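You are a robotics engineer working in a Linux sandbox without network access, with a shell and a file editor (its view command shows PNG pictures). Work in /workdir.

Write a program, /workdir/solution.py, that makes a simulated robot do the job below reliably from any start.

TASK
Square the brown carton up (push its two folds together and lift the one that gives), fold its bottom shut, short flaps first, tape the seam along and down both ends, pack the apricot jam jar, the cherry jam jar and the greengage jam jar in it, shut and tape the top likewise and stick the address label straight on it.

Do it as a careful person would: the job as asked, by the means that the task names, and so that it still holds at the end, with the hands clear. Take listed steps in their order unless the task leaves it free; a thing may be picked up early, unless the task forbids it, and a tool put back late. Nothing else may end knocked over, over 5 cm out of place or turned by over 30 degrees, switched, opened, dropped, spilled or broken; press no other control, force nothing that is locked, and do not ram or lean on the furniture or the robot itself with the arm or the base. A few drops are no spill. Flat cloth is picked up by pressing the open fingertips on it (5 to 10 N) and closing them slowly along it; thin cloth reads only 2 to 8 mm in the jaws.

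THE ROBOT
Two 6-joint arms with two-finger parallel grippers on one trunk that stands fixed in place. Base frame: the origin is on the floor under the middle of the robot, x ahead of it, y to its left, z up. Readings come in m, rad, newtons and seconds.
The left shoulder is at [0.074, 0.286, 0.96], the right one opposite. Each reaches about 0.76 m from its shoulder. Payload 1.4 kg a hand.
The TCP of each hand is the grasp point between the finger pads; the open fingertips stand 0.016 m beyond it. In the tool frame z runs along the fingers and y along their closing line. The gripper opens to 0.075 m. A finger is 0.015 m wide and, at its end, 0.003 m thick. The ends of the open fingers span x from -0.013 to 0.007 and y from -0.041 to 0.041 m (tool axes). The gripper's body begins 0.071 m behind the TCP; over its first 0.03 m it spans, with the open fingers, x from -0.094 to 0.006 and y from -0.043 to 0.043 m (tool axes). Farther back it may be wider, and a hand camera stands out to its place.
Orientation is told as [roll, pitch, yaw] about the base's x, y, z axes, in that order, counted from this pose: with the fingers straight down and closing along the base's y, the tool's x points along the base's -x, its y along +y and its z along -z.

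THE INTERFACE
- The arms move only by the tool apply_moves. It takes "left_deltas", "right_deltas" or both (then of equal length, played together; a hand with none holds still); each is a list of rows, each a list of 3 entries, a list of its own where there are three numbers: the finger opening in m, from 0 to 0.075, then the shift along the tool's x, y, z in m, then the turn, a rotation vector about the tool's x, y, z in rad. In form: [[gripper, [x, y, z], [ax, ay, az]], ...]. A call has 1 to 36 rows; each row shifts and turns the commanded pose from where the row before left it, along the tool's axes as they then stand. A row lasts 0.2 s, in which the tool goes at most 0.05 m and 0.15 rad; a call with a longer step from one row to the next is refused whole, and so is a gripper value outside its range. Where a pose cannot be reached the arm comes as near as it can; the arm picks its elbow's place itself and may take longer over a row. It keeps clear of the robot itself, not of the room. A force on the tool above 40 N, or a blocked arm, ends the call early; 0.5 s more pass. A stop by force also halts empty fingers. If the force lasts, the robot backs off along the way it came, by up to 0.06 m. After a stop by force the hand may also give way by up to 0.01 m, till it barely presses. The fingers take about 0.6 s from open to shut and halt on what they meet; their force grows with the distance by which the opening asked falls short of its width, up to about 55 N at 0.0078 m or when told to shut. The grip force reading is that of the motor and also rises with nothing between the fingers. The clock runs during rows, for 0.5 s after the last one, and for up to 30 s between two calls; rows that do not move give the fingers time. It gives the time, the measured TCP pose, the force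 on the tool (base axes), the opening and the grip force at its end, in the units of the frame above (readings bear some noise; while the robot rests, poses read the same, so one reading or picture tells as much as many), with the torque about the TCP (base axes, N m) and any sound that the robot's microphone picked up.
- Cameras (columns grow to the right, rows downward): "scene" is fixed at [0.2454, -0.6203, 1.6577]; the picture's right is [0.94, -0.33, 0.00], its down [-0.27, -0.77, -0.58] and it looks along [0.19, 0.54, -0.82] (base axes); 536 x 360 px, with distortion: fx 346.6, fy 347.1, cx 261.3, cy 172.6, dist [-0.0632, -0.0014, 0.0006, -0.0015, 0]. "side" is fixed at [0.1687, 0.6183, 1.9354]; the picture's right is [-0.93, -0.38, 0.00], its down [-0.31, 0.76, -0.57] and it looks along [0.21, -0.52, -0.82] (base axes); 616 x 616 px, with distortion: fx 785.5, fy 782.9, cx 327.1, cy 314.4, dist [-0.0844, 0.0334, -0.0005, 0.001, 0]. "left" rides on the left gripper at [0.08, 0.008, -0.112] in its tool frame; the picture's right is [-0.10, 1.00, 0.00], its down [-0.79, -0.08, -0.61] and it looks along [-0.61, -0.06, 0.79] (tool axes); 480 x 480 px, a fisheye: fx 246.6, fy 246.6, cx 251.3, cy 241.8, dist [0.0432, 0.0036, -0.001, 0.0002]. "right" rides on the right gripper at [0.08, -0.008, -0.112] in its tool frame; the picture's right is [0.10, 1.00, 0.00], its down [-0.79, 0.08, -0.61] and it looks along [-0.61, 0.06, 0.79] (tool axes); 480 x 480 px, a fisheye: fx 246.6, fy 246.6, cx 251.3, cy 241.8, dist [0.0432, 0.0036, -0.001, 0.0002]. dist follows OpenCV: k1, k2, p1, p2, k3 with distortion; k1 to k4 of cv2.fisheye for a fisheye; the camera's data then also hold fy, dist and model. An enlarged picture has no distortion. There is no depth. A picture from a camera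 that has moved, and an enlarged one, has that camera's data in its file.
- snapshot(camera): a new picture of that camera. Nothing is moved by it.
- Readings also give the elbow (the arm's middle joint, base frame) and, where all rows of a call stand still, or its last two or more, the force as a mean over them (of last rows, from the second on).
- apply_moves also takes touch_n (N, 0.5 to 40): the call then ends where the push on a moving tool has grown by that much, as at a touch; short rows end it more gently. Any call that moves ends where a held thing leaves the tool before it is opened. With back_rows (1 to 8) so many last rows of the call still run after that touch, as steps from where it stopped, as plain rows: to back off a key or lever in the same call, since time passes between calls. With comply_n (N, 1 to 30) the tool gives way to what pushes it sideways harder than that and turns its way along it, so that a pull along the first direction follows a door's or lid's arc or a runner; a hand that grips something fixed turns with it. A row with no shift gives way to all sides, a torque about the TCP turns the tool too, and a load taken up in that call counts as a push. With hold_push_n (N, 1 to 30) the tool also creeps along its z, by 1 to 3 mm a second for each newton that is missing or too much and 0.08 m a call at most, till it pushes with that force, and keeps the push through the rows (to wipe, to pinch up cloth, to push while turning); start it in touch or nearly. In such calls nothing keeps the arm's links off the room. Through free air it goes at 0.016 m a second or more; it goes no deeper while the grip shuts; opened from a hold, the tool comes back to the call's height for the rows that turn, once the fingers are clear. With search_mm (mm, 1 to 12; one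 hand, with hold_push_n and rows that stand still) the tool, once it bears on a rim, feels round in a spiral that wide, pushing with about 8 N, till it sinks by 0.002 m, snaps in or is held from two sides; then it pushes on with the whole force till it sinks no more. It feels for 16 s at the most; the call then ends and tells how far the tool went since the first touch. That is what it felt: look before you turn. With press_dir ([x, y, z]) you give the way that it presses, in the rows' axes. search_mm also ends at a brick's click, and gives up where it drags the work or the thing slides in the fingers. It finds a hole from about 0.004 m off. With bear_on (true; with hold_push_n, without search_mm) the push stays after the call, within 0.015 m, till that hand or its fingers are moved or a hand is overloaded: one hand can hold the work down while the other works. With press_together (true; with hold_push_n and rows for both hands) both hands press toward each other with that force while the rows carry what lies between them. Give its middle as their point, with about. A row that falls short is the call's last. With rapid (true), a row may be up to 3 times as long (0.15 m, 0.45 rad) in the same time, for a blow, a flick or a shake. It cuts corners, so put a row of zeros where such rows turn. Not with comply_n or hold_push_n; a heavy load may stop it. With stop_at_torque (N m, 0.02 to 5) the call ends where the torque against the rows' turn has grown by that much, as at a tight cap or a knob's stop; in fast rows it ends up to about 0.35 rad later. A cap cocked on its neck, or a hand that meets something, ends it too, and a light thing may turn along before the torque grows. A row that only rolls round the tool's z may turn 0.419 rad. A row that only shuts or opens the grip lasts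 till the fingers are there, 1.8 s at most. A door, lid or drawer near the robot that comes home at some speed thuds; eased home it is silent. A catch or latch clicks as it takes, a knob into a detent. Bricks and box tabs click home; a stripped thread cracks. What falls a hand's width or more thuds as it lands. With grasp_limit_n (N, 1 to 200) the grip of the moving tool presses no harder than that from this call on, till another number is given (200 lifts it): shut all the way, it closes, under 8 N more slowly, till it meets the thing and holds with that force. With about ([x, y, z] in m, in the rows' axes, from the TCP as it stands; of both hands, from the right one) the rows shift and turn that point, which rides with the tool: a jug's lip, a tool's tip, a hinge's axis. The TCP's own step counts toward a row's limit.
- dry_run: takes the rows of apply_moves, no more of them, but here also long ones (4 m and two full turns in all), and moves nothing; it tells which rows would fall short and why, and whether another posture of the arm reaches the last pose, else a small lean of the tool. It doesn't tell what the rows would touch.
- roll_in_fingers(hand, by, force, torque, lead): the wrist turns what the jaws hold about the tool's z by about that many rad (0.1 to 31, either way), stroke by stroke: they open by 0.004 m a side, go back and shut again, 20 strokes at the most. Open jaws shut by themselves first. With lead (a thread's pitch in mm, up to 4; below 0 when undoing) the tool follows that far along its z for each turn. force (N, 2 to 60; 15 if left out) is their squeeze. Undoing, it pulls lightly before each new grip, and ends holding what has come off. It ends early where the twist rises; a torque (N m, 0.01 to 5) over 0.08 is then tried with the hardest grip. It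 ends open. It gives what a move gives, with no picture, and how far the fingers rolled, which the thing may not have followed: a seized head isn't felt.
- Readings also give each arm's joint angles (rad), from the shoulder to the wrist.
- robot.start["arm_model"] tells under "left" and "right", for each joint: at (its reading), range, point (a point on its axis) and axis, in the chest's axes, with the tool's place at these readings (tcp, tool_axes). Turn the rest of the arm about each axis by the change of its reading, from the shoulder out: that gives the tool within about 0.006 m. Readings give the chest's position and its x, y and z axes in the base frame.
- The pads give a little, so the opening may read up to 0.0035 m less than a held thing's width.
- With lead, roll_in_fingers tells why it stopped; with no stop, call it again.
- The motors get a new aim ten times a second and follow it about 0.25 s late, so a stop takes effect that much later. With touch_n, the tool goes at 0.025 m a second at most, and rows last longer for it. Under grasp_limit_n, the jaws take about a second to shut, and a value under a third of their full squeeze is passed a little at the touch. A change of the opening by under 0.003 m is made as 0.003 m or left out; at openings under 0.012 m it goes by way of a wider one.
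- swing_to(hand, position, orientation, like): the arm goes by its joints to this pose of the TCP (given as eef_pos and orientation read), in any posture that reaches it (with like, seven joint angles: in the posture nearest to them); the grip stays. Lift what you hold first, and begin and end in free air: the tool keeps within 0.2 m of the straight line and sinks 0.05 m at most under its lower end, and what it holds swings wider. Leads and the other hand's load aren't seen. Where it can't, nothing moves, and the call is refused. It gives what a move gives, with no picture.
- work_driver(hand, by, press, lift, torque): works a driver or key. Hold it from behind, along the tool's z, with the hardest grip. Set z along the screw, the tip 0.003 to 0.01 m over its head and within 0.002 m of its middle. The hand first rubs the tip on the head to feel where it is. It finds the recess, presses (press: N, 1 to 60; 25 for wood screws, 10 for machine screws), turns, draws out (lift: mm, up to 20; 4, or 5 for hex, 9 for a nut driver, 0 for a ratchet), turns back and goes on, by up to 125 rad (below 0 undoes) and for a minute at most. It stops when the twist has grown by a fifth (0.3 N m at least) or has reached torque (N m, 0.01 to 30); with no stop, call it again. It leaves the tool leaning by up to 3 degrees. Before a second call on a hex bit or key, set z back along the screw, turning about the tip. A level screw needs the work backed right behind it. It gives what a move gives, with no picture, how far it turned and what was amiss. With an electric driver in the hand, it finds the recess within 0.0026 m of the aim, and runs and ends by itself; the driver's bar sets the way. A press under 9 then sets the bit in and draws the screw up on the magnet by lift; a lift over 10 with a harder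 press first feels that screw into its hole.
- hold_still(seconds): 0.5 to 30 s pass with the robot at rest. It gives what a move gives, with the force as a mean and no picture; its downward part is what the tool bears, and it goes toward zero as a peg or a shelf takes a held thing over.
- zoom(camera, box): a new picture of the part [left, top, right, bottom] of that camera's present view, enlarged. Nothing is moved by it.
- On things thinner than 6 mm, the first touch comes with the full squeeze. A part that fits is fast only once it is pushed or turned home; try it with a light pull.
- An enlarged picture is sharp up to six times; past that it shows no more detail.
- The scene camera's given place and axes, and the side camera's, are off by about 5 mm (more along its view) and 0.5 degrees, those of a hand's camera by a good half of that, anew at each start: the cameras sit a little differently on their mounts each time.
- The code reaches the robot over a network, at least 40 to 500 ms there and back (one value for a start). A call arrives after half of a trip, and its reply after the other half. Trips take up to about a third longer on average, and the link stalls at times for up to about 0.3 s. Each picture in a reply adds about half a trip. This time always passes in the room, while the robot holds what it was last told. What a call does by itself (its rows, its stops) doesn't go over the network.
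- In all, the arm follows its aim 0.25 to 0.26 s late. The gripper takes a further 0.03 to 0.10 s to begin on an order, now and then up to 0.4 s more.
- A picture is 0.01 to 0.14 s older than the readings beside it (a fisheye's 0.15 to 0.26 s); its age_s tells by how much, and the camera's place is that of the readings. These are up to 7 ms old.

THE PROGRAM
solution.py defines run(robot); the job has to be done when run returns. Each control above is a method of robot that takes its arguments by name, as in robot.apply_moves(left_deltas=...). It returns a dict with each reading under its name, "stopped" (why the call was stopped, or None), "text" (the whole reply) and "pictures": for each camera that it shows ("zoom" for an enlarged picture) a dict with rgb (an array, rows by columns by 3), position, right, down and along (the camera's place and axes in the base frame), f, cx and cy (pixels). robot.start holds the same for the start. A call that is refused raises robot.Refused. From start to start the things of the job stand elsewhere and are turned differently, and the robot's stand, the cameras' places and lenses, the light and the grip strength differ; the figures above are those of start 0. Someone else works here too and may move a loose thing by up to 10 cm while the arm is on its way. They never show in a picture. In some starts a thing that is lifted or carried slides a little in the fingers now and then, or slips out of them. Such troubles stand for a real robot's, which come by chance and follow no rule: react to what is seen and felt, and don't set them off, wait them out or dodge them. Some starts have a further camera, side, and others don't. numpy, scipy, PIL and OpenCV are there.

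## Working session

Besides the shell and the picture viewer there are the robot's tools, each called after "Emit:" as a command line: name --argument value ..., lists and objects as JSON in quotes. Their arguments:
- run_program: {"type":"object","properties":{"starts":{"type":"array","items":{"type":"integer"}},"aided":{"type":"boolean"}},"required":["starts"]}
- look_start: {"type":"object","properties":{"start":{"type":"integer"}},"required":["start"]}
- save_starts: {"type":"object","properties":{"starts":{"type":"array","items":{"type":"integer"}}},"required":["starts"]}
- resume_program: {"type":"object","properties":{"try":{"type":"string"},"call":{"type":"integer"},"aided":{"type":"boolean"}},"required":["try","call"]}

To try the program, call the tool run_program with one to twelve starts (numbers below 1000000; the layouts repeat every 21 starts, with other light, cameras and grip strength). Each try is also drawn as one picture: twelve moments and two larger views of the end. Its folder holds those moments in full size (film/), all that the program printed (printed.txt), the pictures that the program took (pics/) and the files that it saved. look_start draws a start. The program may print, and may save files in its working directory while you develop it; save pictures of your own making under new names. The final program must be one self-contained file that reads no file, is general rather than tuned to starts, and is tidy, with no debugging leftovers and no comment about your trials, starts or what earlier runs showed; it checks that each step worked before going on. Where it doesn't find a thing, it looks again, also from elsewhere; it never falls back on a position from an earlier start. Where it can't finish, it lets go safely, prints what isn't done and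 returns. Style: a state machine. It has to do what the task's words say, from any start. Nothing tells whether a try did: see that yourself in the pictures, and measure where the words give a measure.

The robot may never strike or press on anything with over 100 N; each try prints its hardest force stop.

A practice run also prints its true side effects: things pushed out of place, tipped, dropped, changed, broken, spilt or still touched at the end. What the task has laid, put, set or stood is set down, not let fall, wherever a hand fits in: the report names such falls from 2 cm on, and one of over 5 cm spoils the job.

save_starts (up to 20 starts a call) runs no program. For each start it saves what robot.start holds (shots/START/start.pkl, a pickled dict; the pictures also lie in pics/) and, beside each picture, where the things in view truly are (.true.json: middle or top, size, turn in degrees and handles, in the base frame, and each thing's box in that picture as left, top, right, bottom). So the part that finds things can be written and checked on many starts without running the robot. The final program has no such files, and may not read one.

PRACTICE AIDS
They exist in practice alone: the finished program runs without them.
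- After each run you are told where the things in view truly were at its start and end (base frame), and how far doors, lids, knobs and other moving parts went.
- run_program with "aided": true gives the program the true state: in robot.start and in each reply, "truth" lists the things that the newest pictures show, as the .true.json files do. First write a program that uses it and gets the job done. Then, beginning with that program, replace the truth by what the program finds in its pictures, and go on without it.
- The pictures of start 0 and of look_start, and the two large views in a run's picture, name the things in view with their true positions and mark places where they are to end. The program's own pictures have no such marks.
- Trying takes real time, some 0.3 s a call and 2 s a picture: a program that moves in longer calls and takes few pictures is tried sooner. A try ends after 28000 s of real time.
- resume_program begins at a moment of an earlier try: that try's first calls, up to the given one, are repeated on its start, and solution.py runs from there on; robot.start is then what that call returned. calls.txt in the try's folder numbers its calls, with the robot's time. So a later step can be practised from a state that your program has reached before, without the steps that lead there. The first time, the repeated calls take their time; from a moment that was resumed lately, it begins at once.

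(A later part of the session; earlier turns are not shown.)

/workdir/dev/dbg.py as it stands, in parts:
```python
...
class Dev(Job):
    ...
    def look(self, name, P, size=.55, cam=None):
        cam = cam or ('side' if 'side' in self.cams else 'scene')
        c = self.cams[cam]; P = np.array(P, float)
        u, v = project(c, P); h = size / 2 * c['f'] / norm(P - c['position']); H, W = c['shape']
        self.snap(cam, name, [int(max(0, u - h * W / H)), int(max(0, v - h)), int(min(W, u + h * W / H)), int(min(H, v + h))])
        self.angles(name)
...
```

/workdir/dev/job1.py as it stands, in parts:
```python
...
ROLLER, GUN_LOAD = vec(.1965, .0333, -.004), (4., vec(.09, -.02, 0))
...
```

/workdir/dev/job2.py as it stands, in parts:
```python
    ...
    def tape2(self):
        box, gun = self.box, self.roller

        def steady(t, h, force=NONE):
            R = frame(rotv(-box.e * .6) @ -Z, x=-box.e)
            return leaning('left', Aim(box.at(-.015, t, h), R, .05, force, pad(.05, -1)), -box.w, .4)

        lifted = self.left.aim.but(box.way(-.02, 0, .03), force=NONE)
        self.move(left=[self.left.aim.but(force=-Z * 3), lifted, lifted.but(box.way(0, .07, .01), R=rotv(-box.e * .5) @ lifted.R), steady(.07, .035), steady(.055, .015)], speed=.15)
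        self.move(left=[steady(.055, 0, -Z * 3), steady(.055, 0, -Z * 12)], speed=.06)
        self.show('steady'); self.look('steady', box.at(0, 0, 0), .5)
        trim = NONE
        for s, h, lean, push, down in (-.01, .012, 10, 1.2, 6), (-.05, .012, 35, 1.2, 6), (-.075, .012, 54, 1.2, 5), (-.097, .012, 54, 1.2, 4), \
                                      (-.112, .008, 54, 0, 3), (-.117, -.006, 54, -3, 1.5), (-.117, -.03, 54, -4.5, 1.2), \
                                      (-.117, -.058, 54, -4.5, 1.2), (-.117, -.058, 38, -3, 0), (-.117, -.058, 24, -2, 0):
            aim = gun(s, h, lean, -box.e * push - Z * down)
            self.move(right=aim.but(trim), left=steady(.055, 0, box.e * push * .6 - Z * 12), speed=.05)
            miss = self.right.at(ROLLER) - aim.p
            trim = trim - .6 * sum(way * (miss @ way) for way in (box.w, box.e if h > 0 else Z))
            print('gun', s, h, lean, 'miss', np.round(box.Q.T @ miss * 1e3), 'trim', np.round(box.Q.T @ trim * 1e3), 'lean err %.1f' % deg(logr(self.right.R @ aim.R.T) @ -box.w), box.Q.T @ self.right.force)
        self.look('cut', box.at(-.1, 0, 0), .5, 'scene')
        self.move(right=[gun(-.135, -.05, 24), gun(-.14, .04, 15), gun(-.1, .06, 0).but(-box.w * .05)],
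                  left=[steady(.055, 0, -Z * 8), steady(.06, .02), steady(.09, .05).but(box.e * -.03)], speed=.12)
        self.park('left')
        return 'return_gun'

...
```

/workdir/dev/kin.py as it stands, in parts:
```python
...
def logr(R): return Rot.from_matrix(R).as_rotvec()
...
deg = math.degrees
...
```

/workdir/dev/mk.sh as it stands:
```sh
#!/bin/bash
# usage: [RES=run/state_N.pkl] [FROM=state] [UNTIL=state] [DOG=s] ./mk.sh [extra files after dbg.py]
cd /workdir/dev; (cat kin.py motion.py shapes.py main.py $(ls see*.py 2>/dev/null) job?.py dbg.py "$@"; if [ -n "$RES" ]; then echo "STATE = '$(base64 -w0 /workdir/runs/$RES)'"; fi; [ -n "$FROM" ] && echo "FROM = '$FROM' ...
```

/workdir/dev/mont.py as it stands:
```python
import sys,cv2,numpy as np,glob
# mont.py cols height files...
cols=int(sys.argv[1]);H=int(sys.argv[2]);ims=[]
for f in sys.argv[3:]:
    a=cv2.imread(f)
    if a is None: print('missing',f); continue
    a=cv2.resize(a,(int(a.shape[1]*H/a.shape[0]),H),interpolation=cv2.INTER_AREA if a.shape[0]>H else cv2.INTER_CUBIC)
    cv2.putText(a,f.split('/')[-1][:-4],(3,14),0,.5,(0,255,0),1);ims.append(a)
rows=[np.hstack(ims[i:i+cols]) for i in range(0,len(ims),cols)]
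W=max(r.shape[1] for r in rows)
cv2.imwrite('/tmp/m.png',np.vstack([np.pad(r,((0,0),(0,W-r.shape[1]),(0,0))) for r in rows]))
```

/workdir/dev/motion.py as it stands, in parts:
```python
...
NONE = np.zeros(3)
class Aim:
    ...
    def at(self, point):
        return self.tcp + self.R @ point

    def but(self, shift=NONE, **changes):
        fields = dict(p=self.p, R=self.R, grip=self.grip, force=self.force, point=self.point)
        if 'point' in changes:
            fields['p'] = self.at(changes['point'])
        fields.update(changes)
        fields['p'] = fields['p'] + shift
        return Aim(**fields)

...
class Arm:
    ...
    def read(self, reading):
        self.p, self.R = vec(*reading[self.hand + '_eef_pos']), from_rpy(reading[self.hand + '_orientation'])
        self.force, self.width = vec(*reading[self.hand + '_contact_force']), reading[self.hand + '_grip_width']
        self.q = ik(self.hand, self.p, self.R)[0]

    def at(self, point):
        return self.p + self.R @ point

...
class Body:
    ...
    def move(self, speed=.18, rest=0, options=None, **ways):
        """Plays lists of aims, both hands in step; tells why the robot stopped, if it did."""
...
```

View /tmp/m.png

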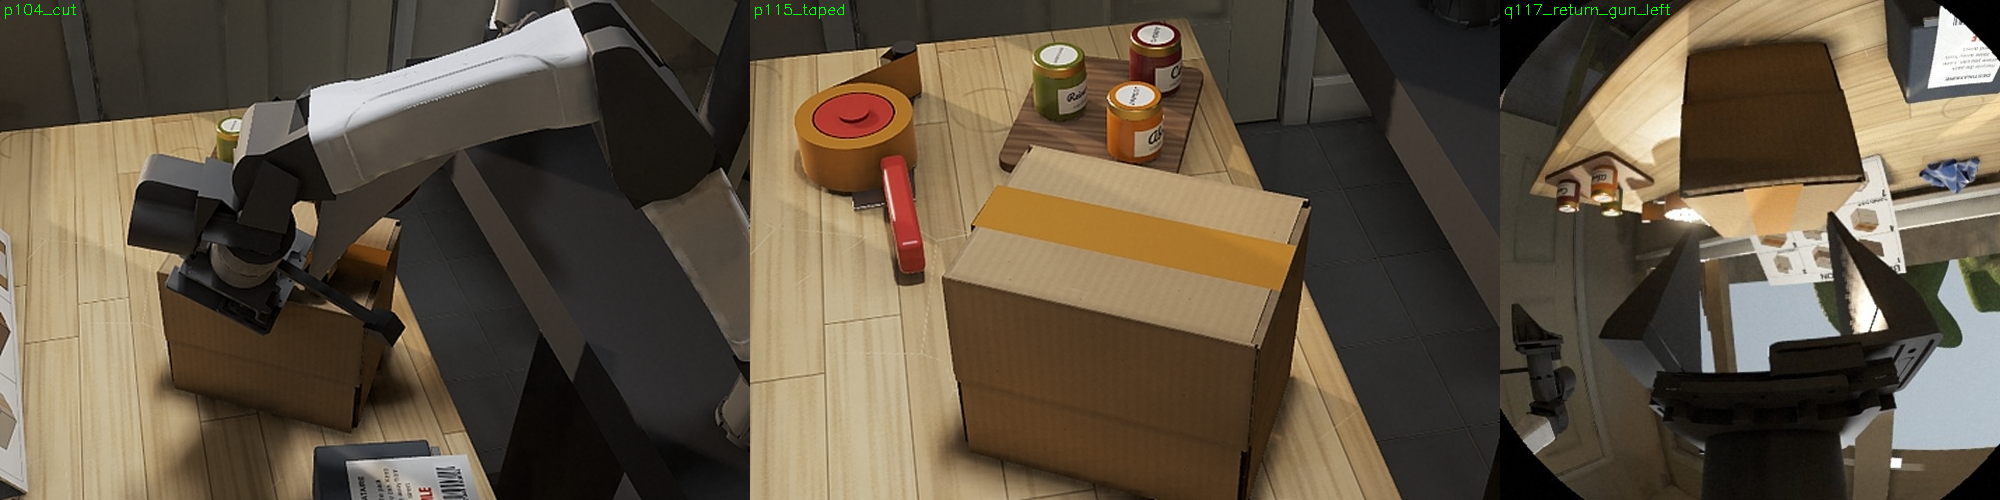

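```bash
cd /workdir/dev; python3 - <<'E'
s=open('job2.py').read()
a=s.index("        trim = NONE\n        for s, h, lean"); b=s.index("        self.look('cut'")
s=s[:a]+'''        trim = np.zeros(3)

        def roll(s, h, lean, push, down):
            aim = gun(s, h, lean, -box.e * push - Z * down)
            self.move(right=aim.but(trim), left=steady(.055, 0, box.e * push * .6 - Z * 12), speed=.05)
            miss = self.right.at(ROLLER) - aim.p
            trim[:] = np.clip(trim - .6 * sum(way * (miss @ way) for way in (box.w, box.e if h > 0 else Z)), -.02, .02)
            print('gun', s, h, lean, 'miss', np.round(box.Q.T @ miss * 1e3), 'trim', np.round(box.Q.T @ trim * 1e3), 'lean err %.1f' % deg(logr(self.right.R @ aim.R.T) @ -box.w), box.Q.T @ self.right.force)
            return self.right.at(ROLLER)[2]

        for step in (-.01, .012, 10, 1.2, 6), (-.05, .012, 35, 1.2, 6), (-.075, .012, 54, 1.2, 5), (-.097, .012, 54, 1.2, 4):
            level = roll(*step)
        for s in np.arange(-.108, -.15, -.007):
            if roll(s, .004, 54, 1.2, 3) < level - .012:
                break
        trim[:] = box.w * (trim @ box.w)
        for step in (-.119, -.012, 54, -3, 1.2), (-.117, -.03, 54, -4.5, 1.2), (-.117, -.058, 54, -4.5, 1.2), (-.117, -.058, 38, -3, 0), \\
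                    (-.117, -.058, 24, -2, 0):
            roll(*step)
'''+s[b:]
open('job2.py','w').write(s)
E
RES=072_start11/state_90.pkl UNTIL=turn_over DOG=500 ./mk.sh
```

```text
ok
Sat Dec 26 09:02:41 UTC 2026
```

Emit:
resume_program --try "072_start11" --call 90 --aided true

```text
start 11: the program ran to its end; ended at 244 s after 29 calls; force stops 0; side effects: none; picture: runs/075_start11/film.png
truly, at the start (base frame, m): brown carton middle [0.415, 0.065, 0.742], turned -86.0 degrees; apricot jam jar middle [0.379, -0.288, 0.782], turned -112.0 degrees; brown carton inside top [0.373, 0.062, 0.818], turned -86.0 degrees; cherry jam jar middle [0.338, -0.39, 0.782], turned -112.0 degrees; greengage jam jar middle [0.438, -0.371, 0.782], turned -112.0 degrees; address label middle [0.373, 0.281, 0.815], turned -97.0 degrees; brown carton right bottom flap middle [0.346, -0.12, 0.744], turned to -0.0 degrees (shut 90.0, open 0.0); brown carton back bottom flap middle [0.34, -0.091, 0.751], turned to 0.0 degrees (shut 90.0, open 0.0); brown carton right wall middle [0.429, -0.114, 0.744], turned to 2.0 degrees (shut 90.0, open 0.0); label feeder middle [0.399, 0.278, 0.777], turned -97.0 degrees; brown carton back wall middle [0.426, -0.084, 0.751], turned to 178.0 degrees (shut 90.0, open 0.0); jam board middle [0.396, -0.354, 0.746], turned -112.0 degrees; brown carton right top flap middle [0.511, -0.108, 0.744], turned to -0.0 degrees (shut 90.0, open 0.0); brown carton back top flap middle [0.512, -0.077, 0.751], turned to 0.0 degrees (shut 90.0, open 0.0); brown carton front bottom flap middle [0.328, 0.059, 0.742], turned to 0.0 degrees (shut 90.0, open 0.0); brown carton left bottom flap middle [0.33, 0.089, 0.748], turned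 to 0.0 degrees (shut 90.0, open 0.0)
truly, at the end (base frame, m): brown carton middle [0.407, -0.036, 0.864], turned -29.0 degrees; apricot jam jar middle [0.379, -0.288, 0.782], turned -112.0 degrees; brown carton inside top [0.444, 0.03, 0.906], turned -29.0 degrees; cherry jam jar middle [0.338, -0.39, 0.782], turned -112.0 degrees; greengage jam jar middle [0.438, -0.371, 0.782], turned -112.0 degrees; address label middle [0.373, 0.281, 0.815], turned -97.0 degrees; jam board middle [0.396, -0.354, 0.746], turned -112.0 degrees; label feeder middle [0.399, 0.278, 0.777], turned -97.0 degrees; brown carton left wall middle [0.351, 0.083, 0.864], turned to 90.1 degrees (shut 90.0, open 0.0); brown carton left bottom flap middle [0.384, 0.064, 0.908], turned to 89.9 degrees (shut 90.0, open 0.0)
truly, parts that move: brown carton right bottom flap turns from 90 (shut) to 0 (open) degrees: -0 at the start, -0 to 90 on the way, 89.9 at the end; brown carton back bottom flap turns from 90 (shut) to 0 (open) degrees: 0 at the start, 0 to 90.2 on the way, 90.2 at the end; brown carton right wall turns from 90 (shut) to 0 (open) degrees: 2 at the start, 2 to 90.1 on the way, 90.1 at the end; brown carton back wall turns from 90 (shut) to 0 (open) degrees: 178 at the start, 89.9 to 178 on the way, 89.9 at the end; brown carton right top flap turns from 90 (shut) to 0 (open) degrees: -0 at the start, -0 to 1.1 on the way, 1.1 at the end; brown carton back top flap turns from 90 (shut) to 0 (open) degrees: 0 at the start, -2 to 0.1 on the way, 0.1 at the end; brown carton front bottom flap turns from 90 (shut) to 0 (open) degrees: 0 at the start, 0 to 90.3 on the way, 90.1 at the end; brown carton left bottom flap turns from 90 (shut) to 0 (open) degrees: 0 at the start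, 0 to 90 on the way, 89.9 at the end
steady l p [0.455 0.077 0.916] err [-2.  2.  2.] deg [1.2 0.3 0.4] F [ 0.1  3.3 14.7] w 0.0505 m 0.50
steady r p [0.481 0.001 0.922] err [17. -6. -4.] deg [-0.9 -2.6 -1.1] F [ 2.6 -0.3  1.1] w 0.0218 m 0.87
   steady bbf=90 btf=-1 bw=90 fbf=90 lbf=90 ltf=1 lw=90 rbf=90 rw=90 [0.443, 0.029, 0.906] -29.0 tilt 90
[94] None ['heard: rip']
gun -0.01 0.012 10 miss [-7.  3. -5.] trim [ 4. -2.  0.] lean err -1.1 [1.1485 2.466  0.7   ]
[95] None ['heard: rip, rip']
gun -0.05 0.012 35 miss [-5. -2. -7.] trim [ 7. -1.  0.] lean err -1.7 [0.6617 1.2815 1.    ]
[96] None ['heard: rip, rip']
gun -0.075 0.012 54 miss [-0.  2. -8.] trim [ 7. -2.  0.] lean err -1.2 [ 0.2814 -0.3014  1.9   ]
gun -0.097 0.012 54 miss [ 2.  1. -7.] trim [ 6. -2.  0.] lean err -0.5 [ 0.5713 -1.8557 -0.5   ]
[98] None ['heard: rip']
gun -0.108 0.004 54 miss [3. 3. 1.] trim [ 5. -4.  0.] lean err -0.1 [-0.039  -0.1359  1.    ]
gun -0.115 0.004 54 miss [ -8.  -2. -17.] trim [ 9. -3.  0.] lean err -2.1 [ 1.272  -0.4383 -3.9   ]
gun -0.119 -0.012 54 miss [  1.  -8. -12.] trim [0. 2. 7.] lean err -0.6 [-2.0201  0.1379 -2.9   ]
gun -0.117 -0.03 54 miss [ 1. -3. -0.] trim [-0.  4.  8.] lean err -0.2 [-5.7021 -0.6453 -2.6   ]
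[102] None ['heard: rip']
gun -0.117 -0.058 54 miss [ 0. -1. -0.] trim [-0.  4.  8.] lean err -0.2 [-4.5461 -0.4619 -2.7   ]
[103] None ['heard: snap']
gun -0.117 -0.058 38 miss [-1.  3.  5.] trim [-0.  2.  5.] lean err 0.3 [-4.8379 -0.9667 -6.    ]
gun -0.117 -0.058 24 miss [-7.  9.  8.] trim [-0. -3. -0.] lean err -0.5 [-3.4195 -0.6378 -4.9   ]
   cut bbf=90 btf=-2 bw=90 fbf=90 lbf=90 ltf=1 lw=90 rbf=90 rw=90 [0.443, 0.028, 0.906] -29.0 tilt 90
== mark return_gun call 107 t=219.2
laid r p [ 0.604 -0.246  0.767] err [ 3. -1.  2.] deg [ 0.1 -0.9  0.1] F [-0.3  0.2  2.8] w 0.0218 m 0.23
   gunback lbf=90 lw=90 [0.444, 0.03, 0.906] -29.0 tilt 90
None
   taped lbf=90 lw=90 [0.444, 0.03, 0.906] -29.0 tilt 90
== mark turn_over call 119 t=244.3
wall 146 s
```

```bash
cd /workdir/runs/075_start11; python3 ../../dev/mont.py 3 500 p*cut.png p*taped.png q*.jpg
```

```text
(no output)
```

View /tmp/m.png

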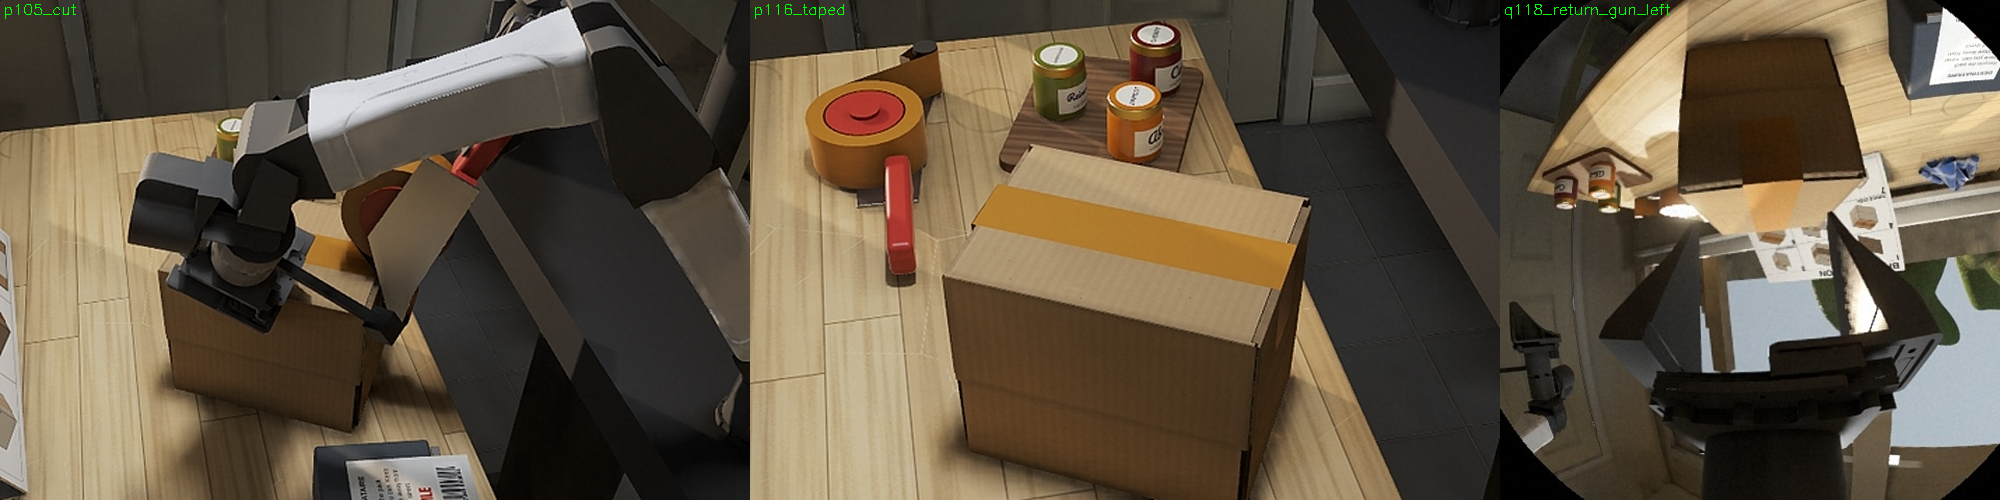

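```bash
cd /workdir/dev; ls; wc -l *.py; cat mk.sh
```

```text
bot0.py
col.py
dbg.py
dog.py
e1.py
e2.py
e_door.py
e_gun.py
e_long.py
e_over.py
e_pinhook.py
e_short.py
e_stand.py
e_wedge.py
job1.py
job2.py
kin.py
main.py
mk.sh
mock.py
mont.py
motion.py
off.py
reg.py
see0.py
shapes.py
   89 bot0.py
   25 col.py
  102 dbg.py
   21 dog.py
   19 e1.py
   62 e2.py
   29 e_door.py
   19 e_gun.py
   19 e_long.py
   19 e_over.py
   27 e_pinhook.py
   18 e_short.py
   36 e_stand.py
   26 e_wedge.py
  135 job1.py
  189 job2.py
  115 kin.py
    4 main.py
   69 mock.py
   11 mont.py
  189 motion.py
   17 off.py
   47 reg.py
   80 see0.py
   60 shapes.py
 1427 total
#!/bin/bash
# usage: [RES=run/state_N.pkl] [FROM=state] [UNTIL=state] [DOG=s] ./mk.sh [extra files after dbg.py]
cd /workdir/dev; (cat kin.py motion.py shapes.py main.py $(ls see*.py 2>/dev/null) job?.py dbg.py "$@"; if [ -n "$RES" ]; then echo "STATE = '$(base64 -w0 /workdir/runs/$RES)'"; fi; [ -n "$FROM" ] && echo "FROM = '$FROM'"; [ -n "$UNTIL" ] && echo "UNTIL = '$UNTIL'"; sed "s/DOGTIME/${DOG:-600}/g" dog.py) > /workdir/solution.py; python3 -m py_compile /workdir/solution.py && echo ok; date
```

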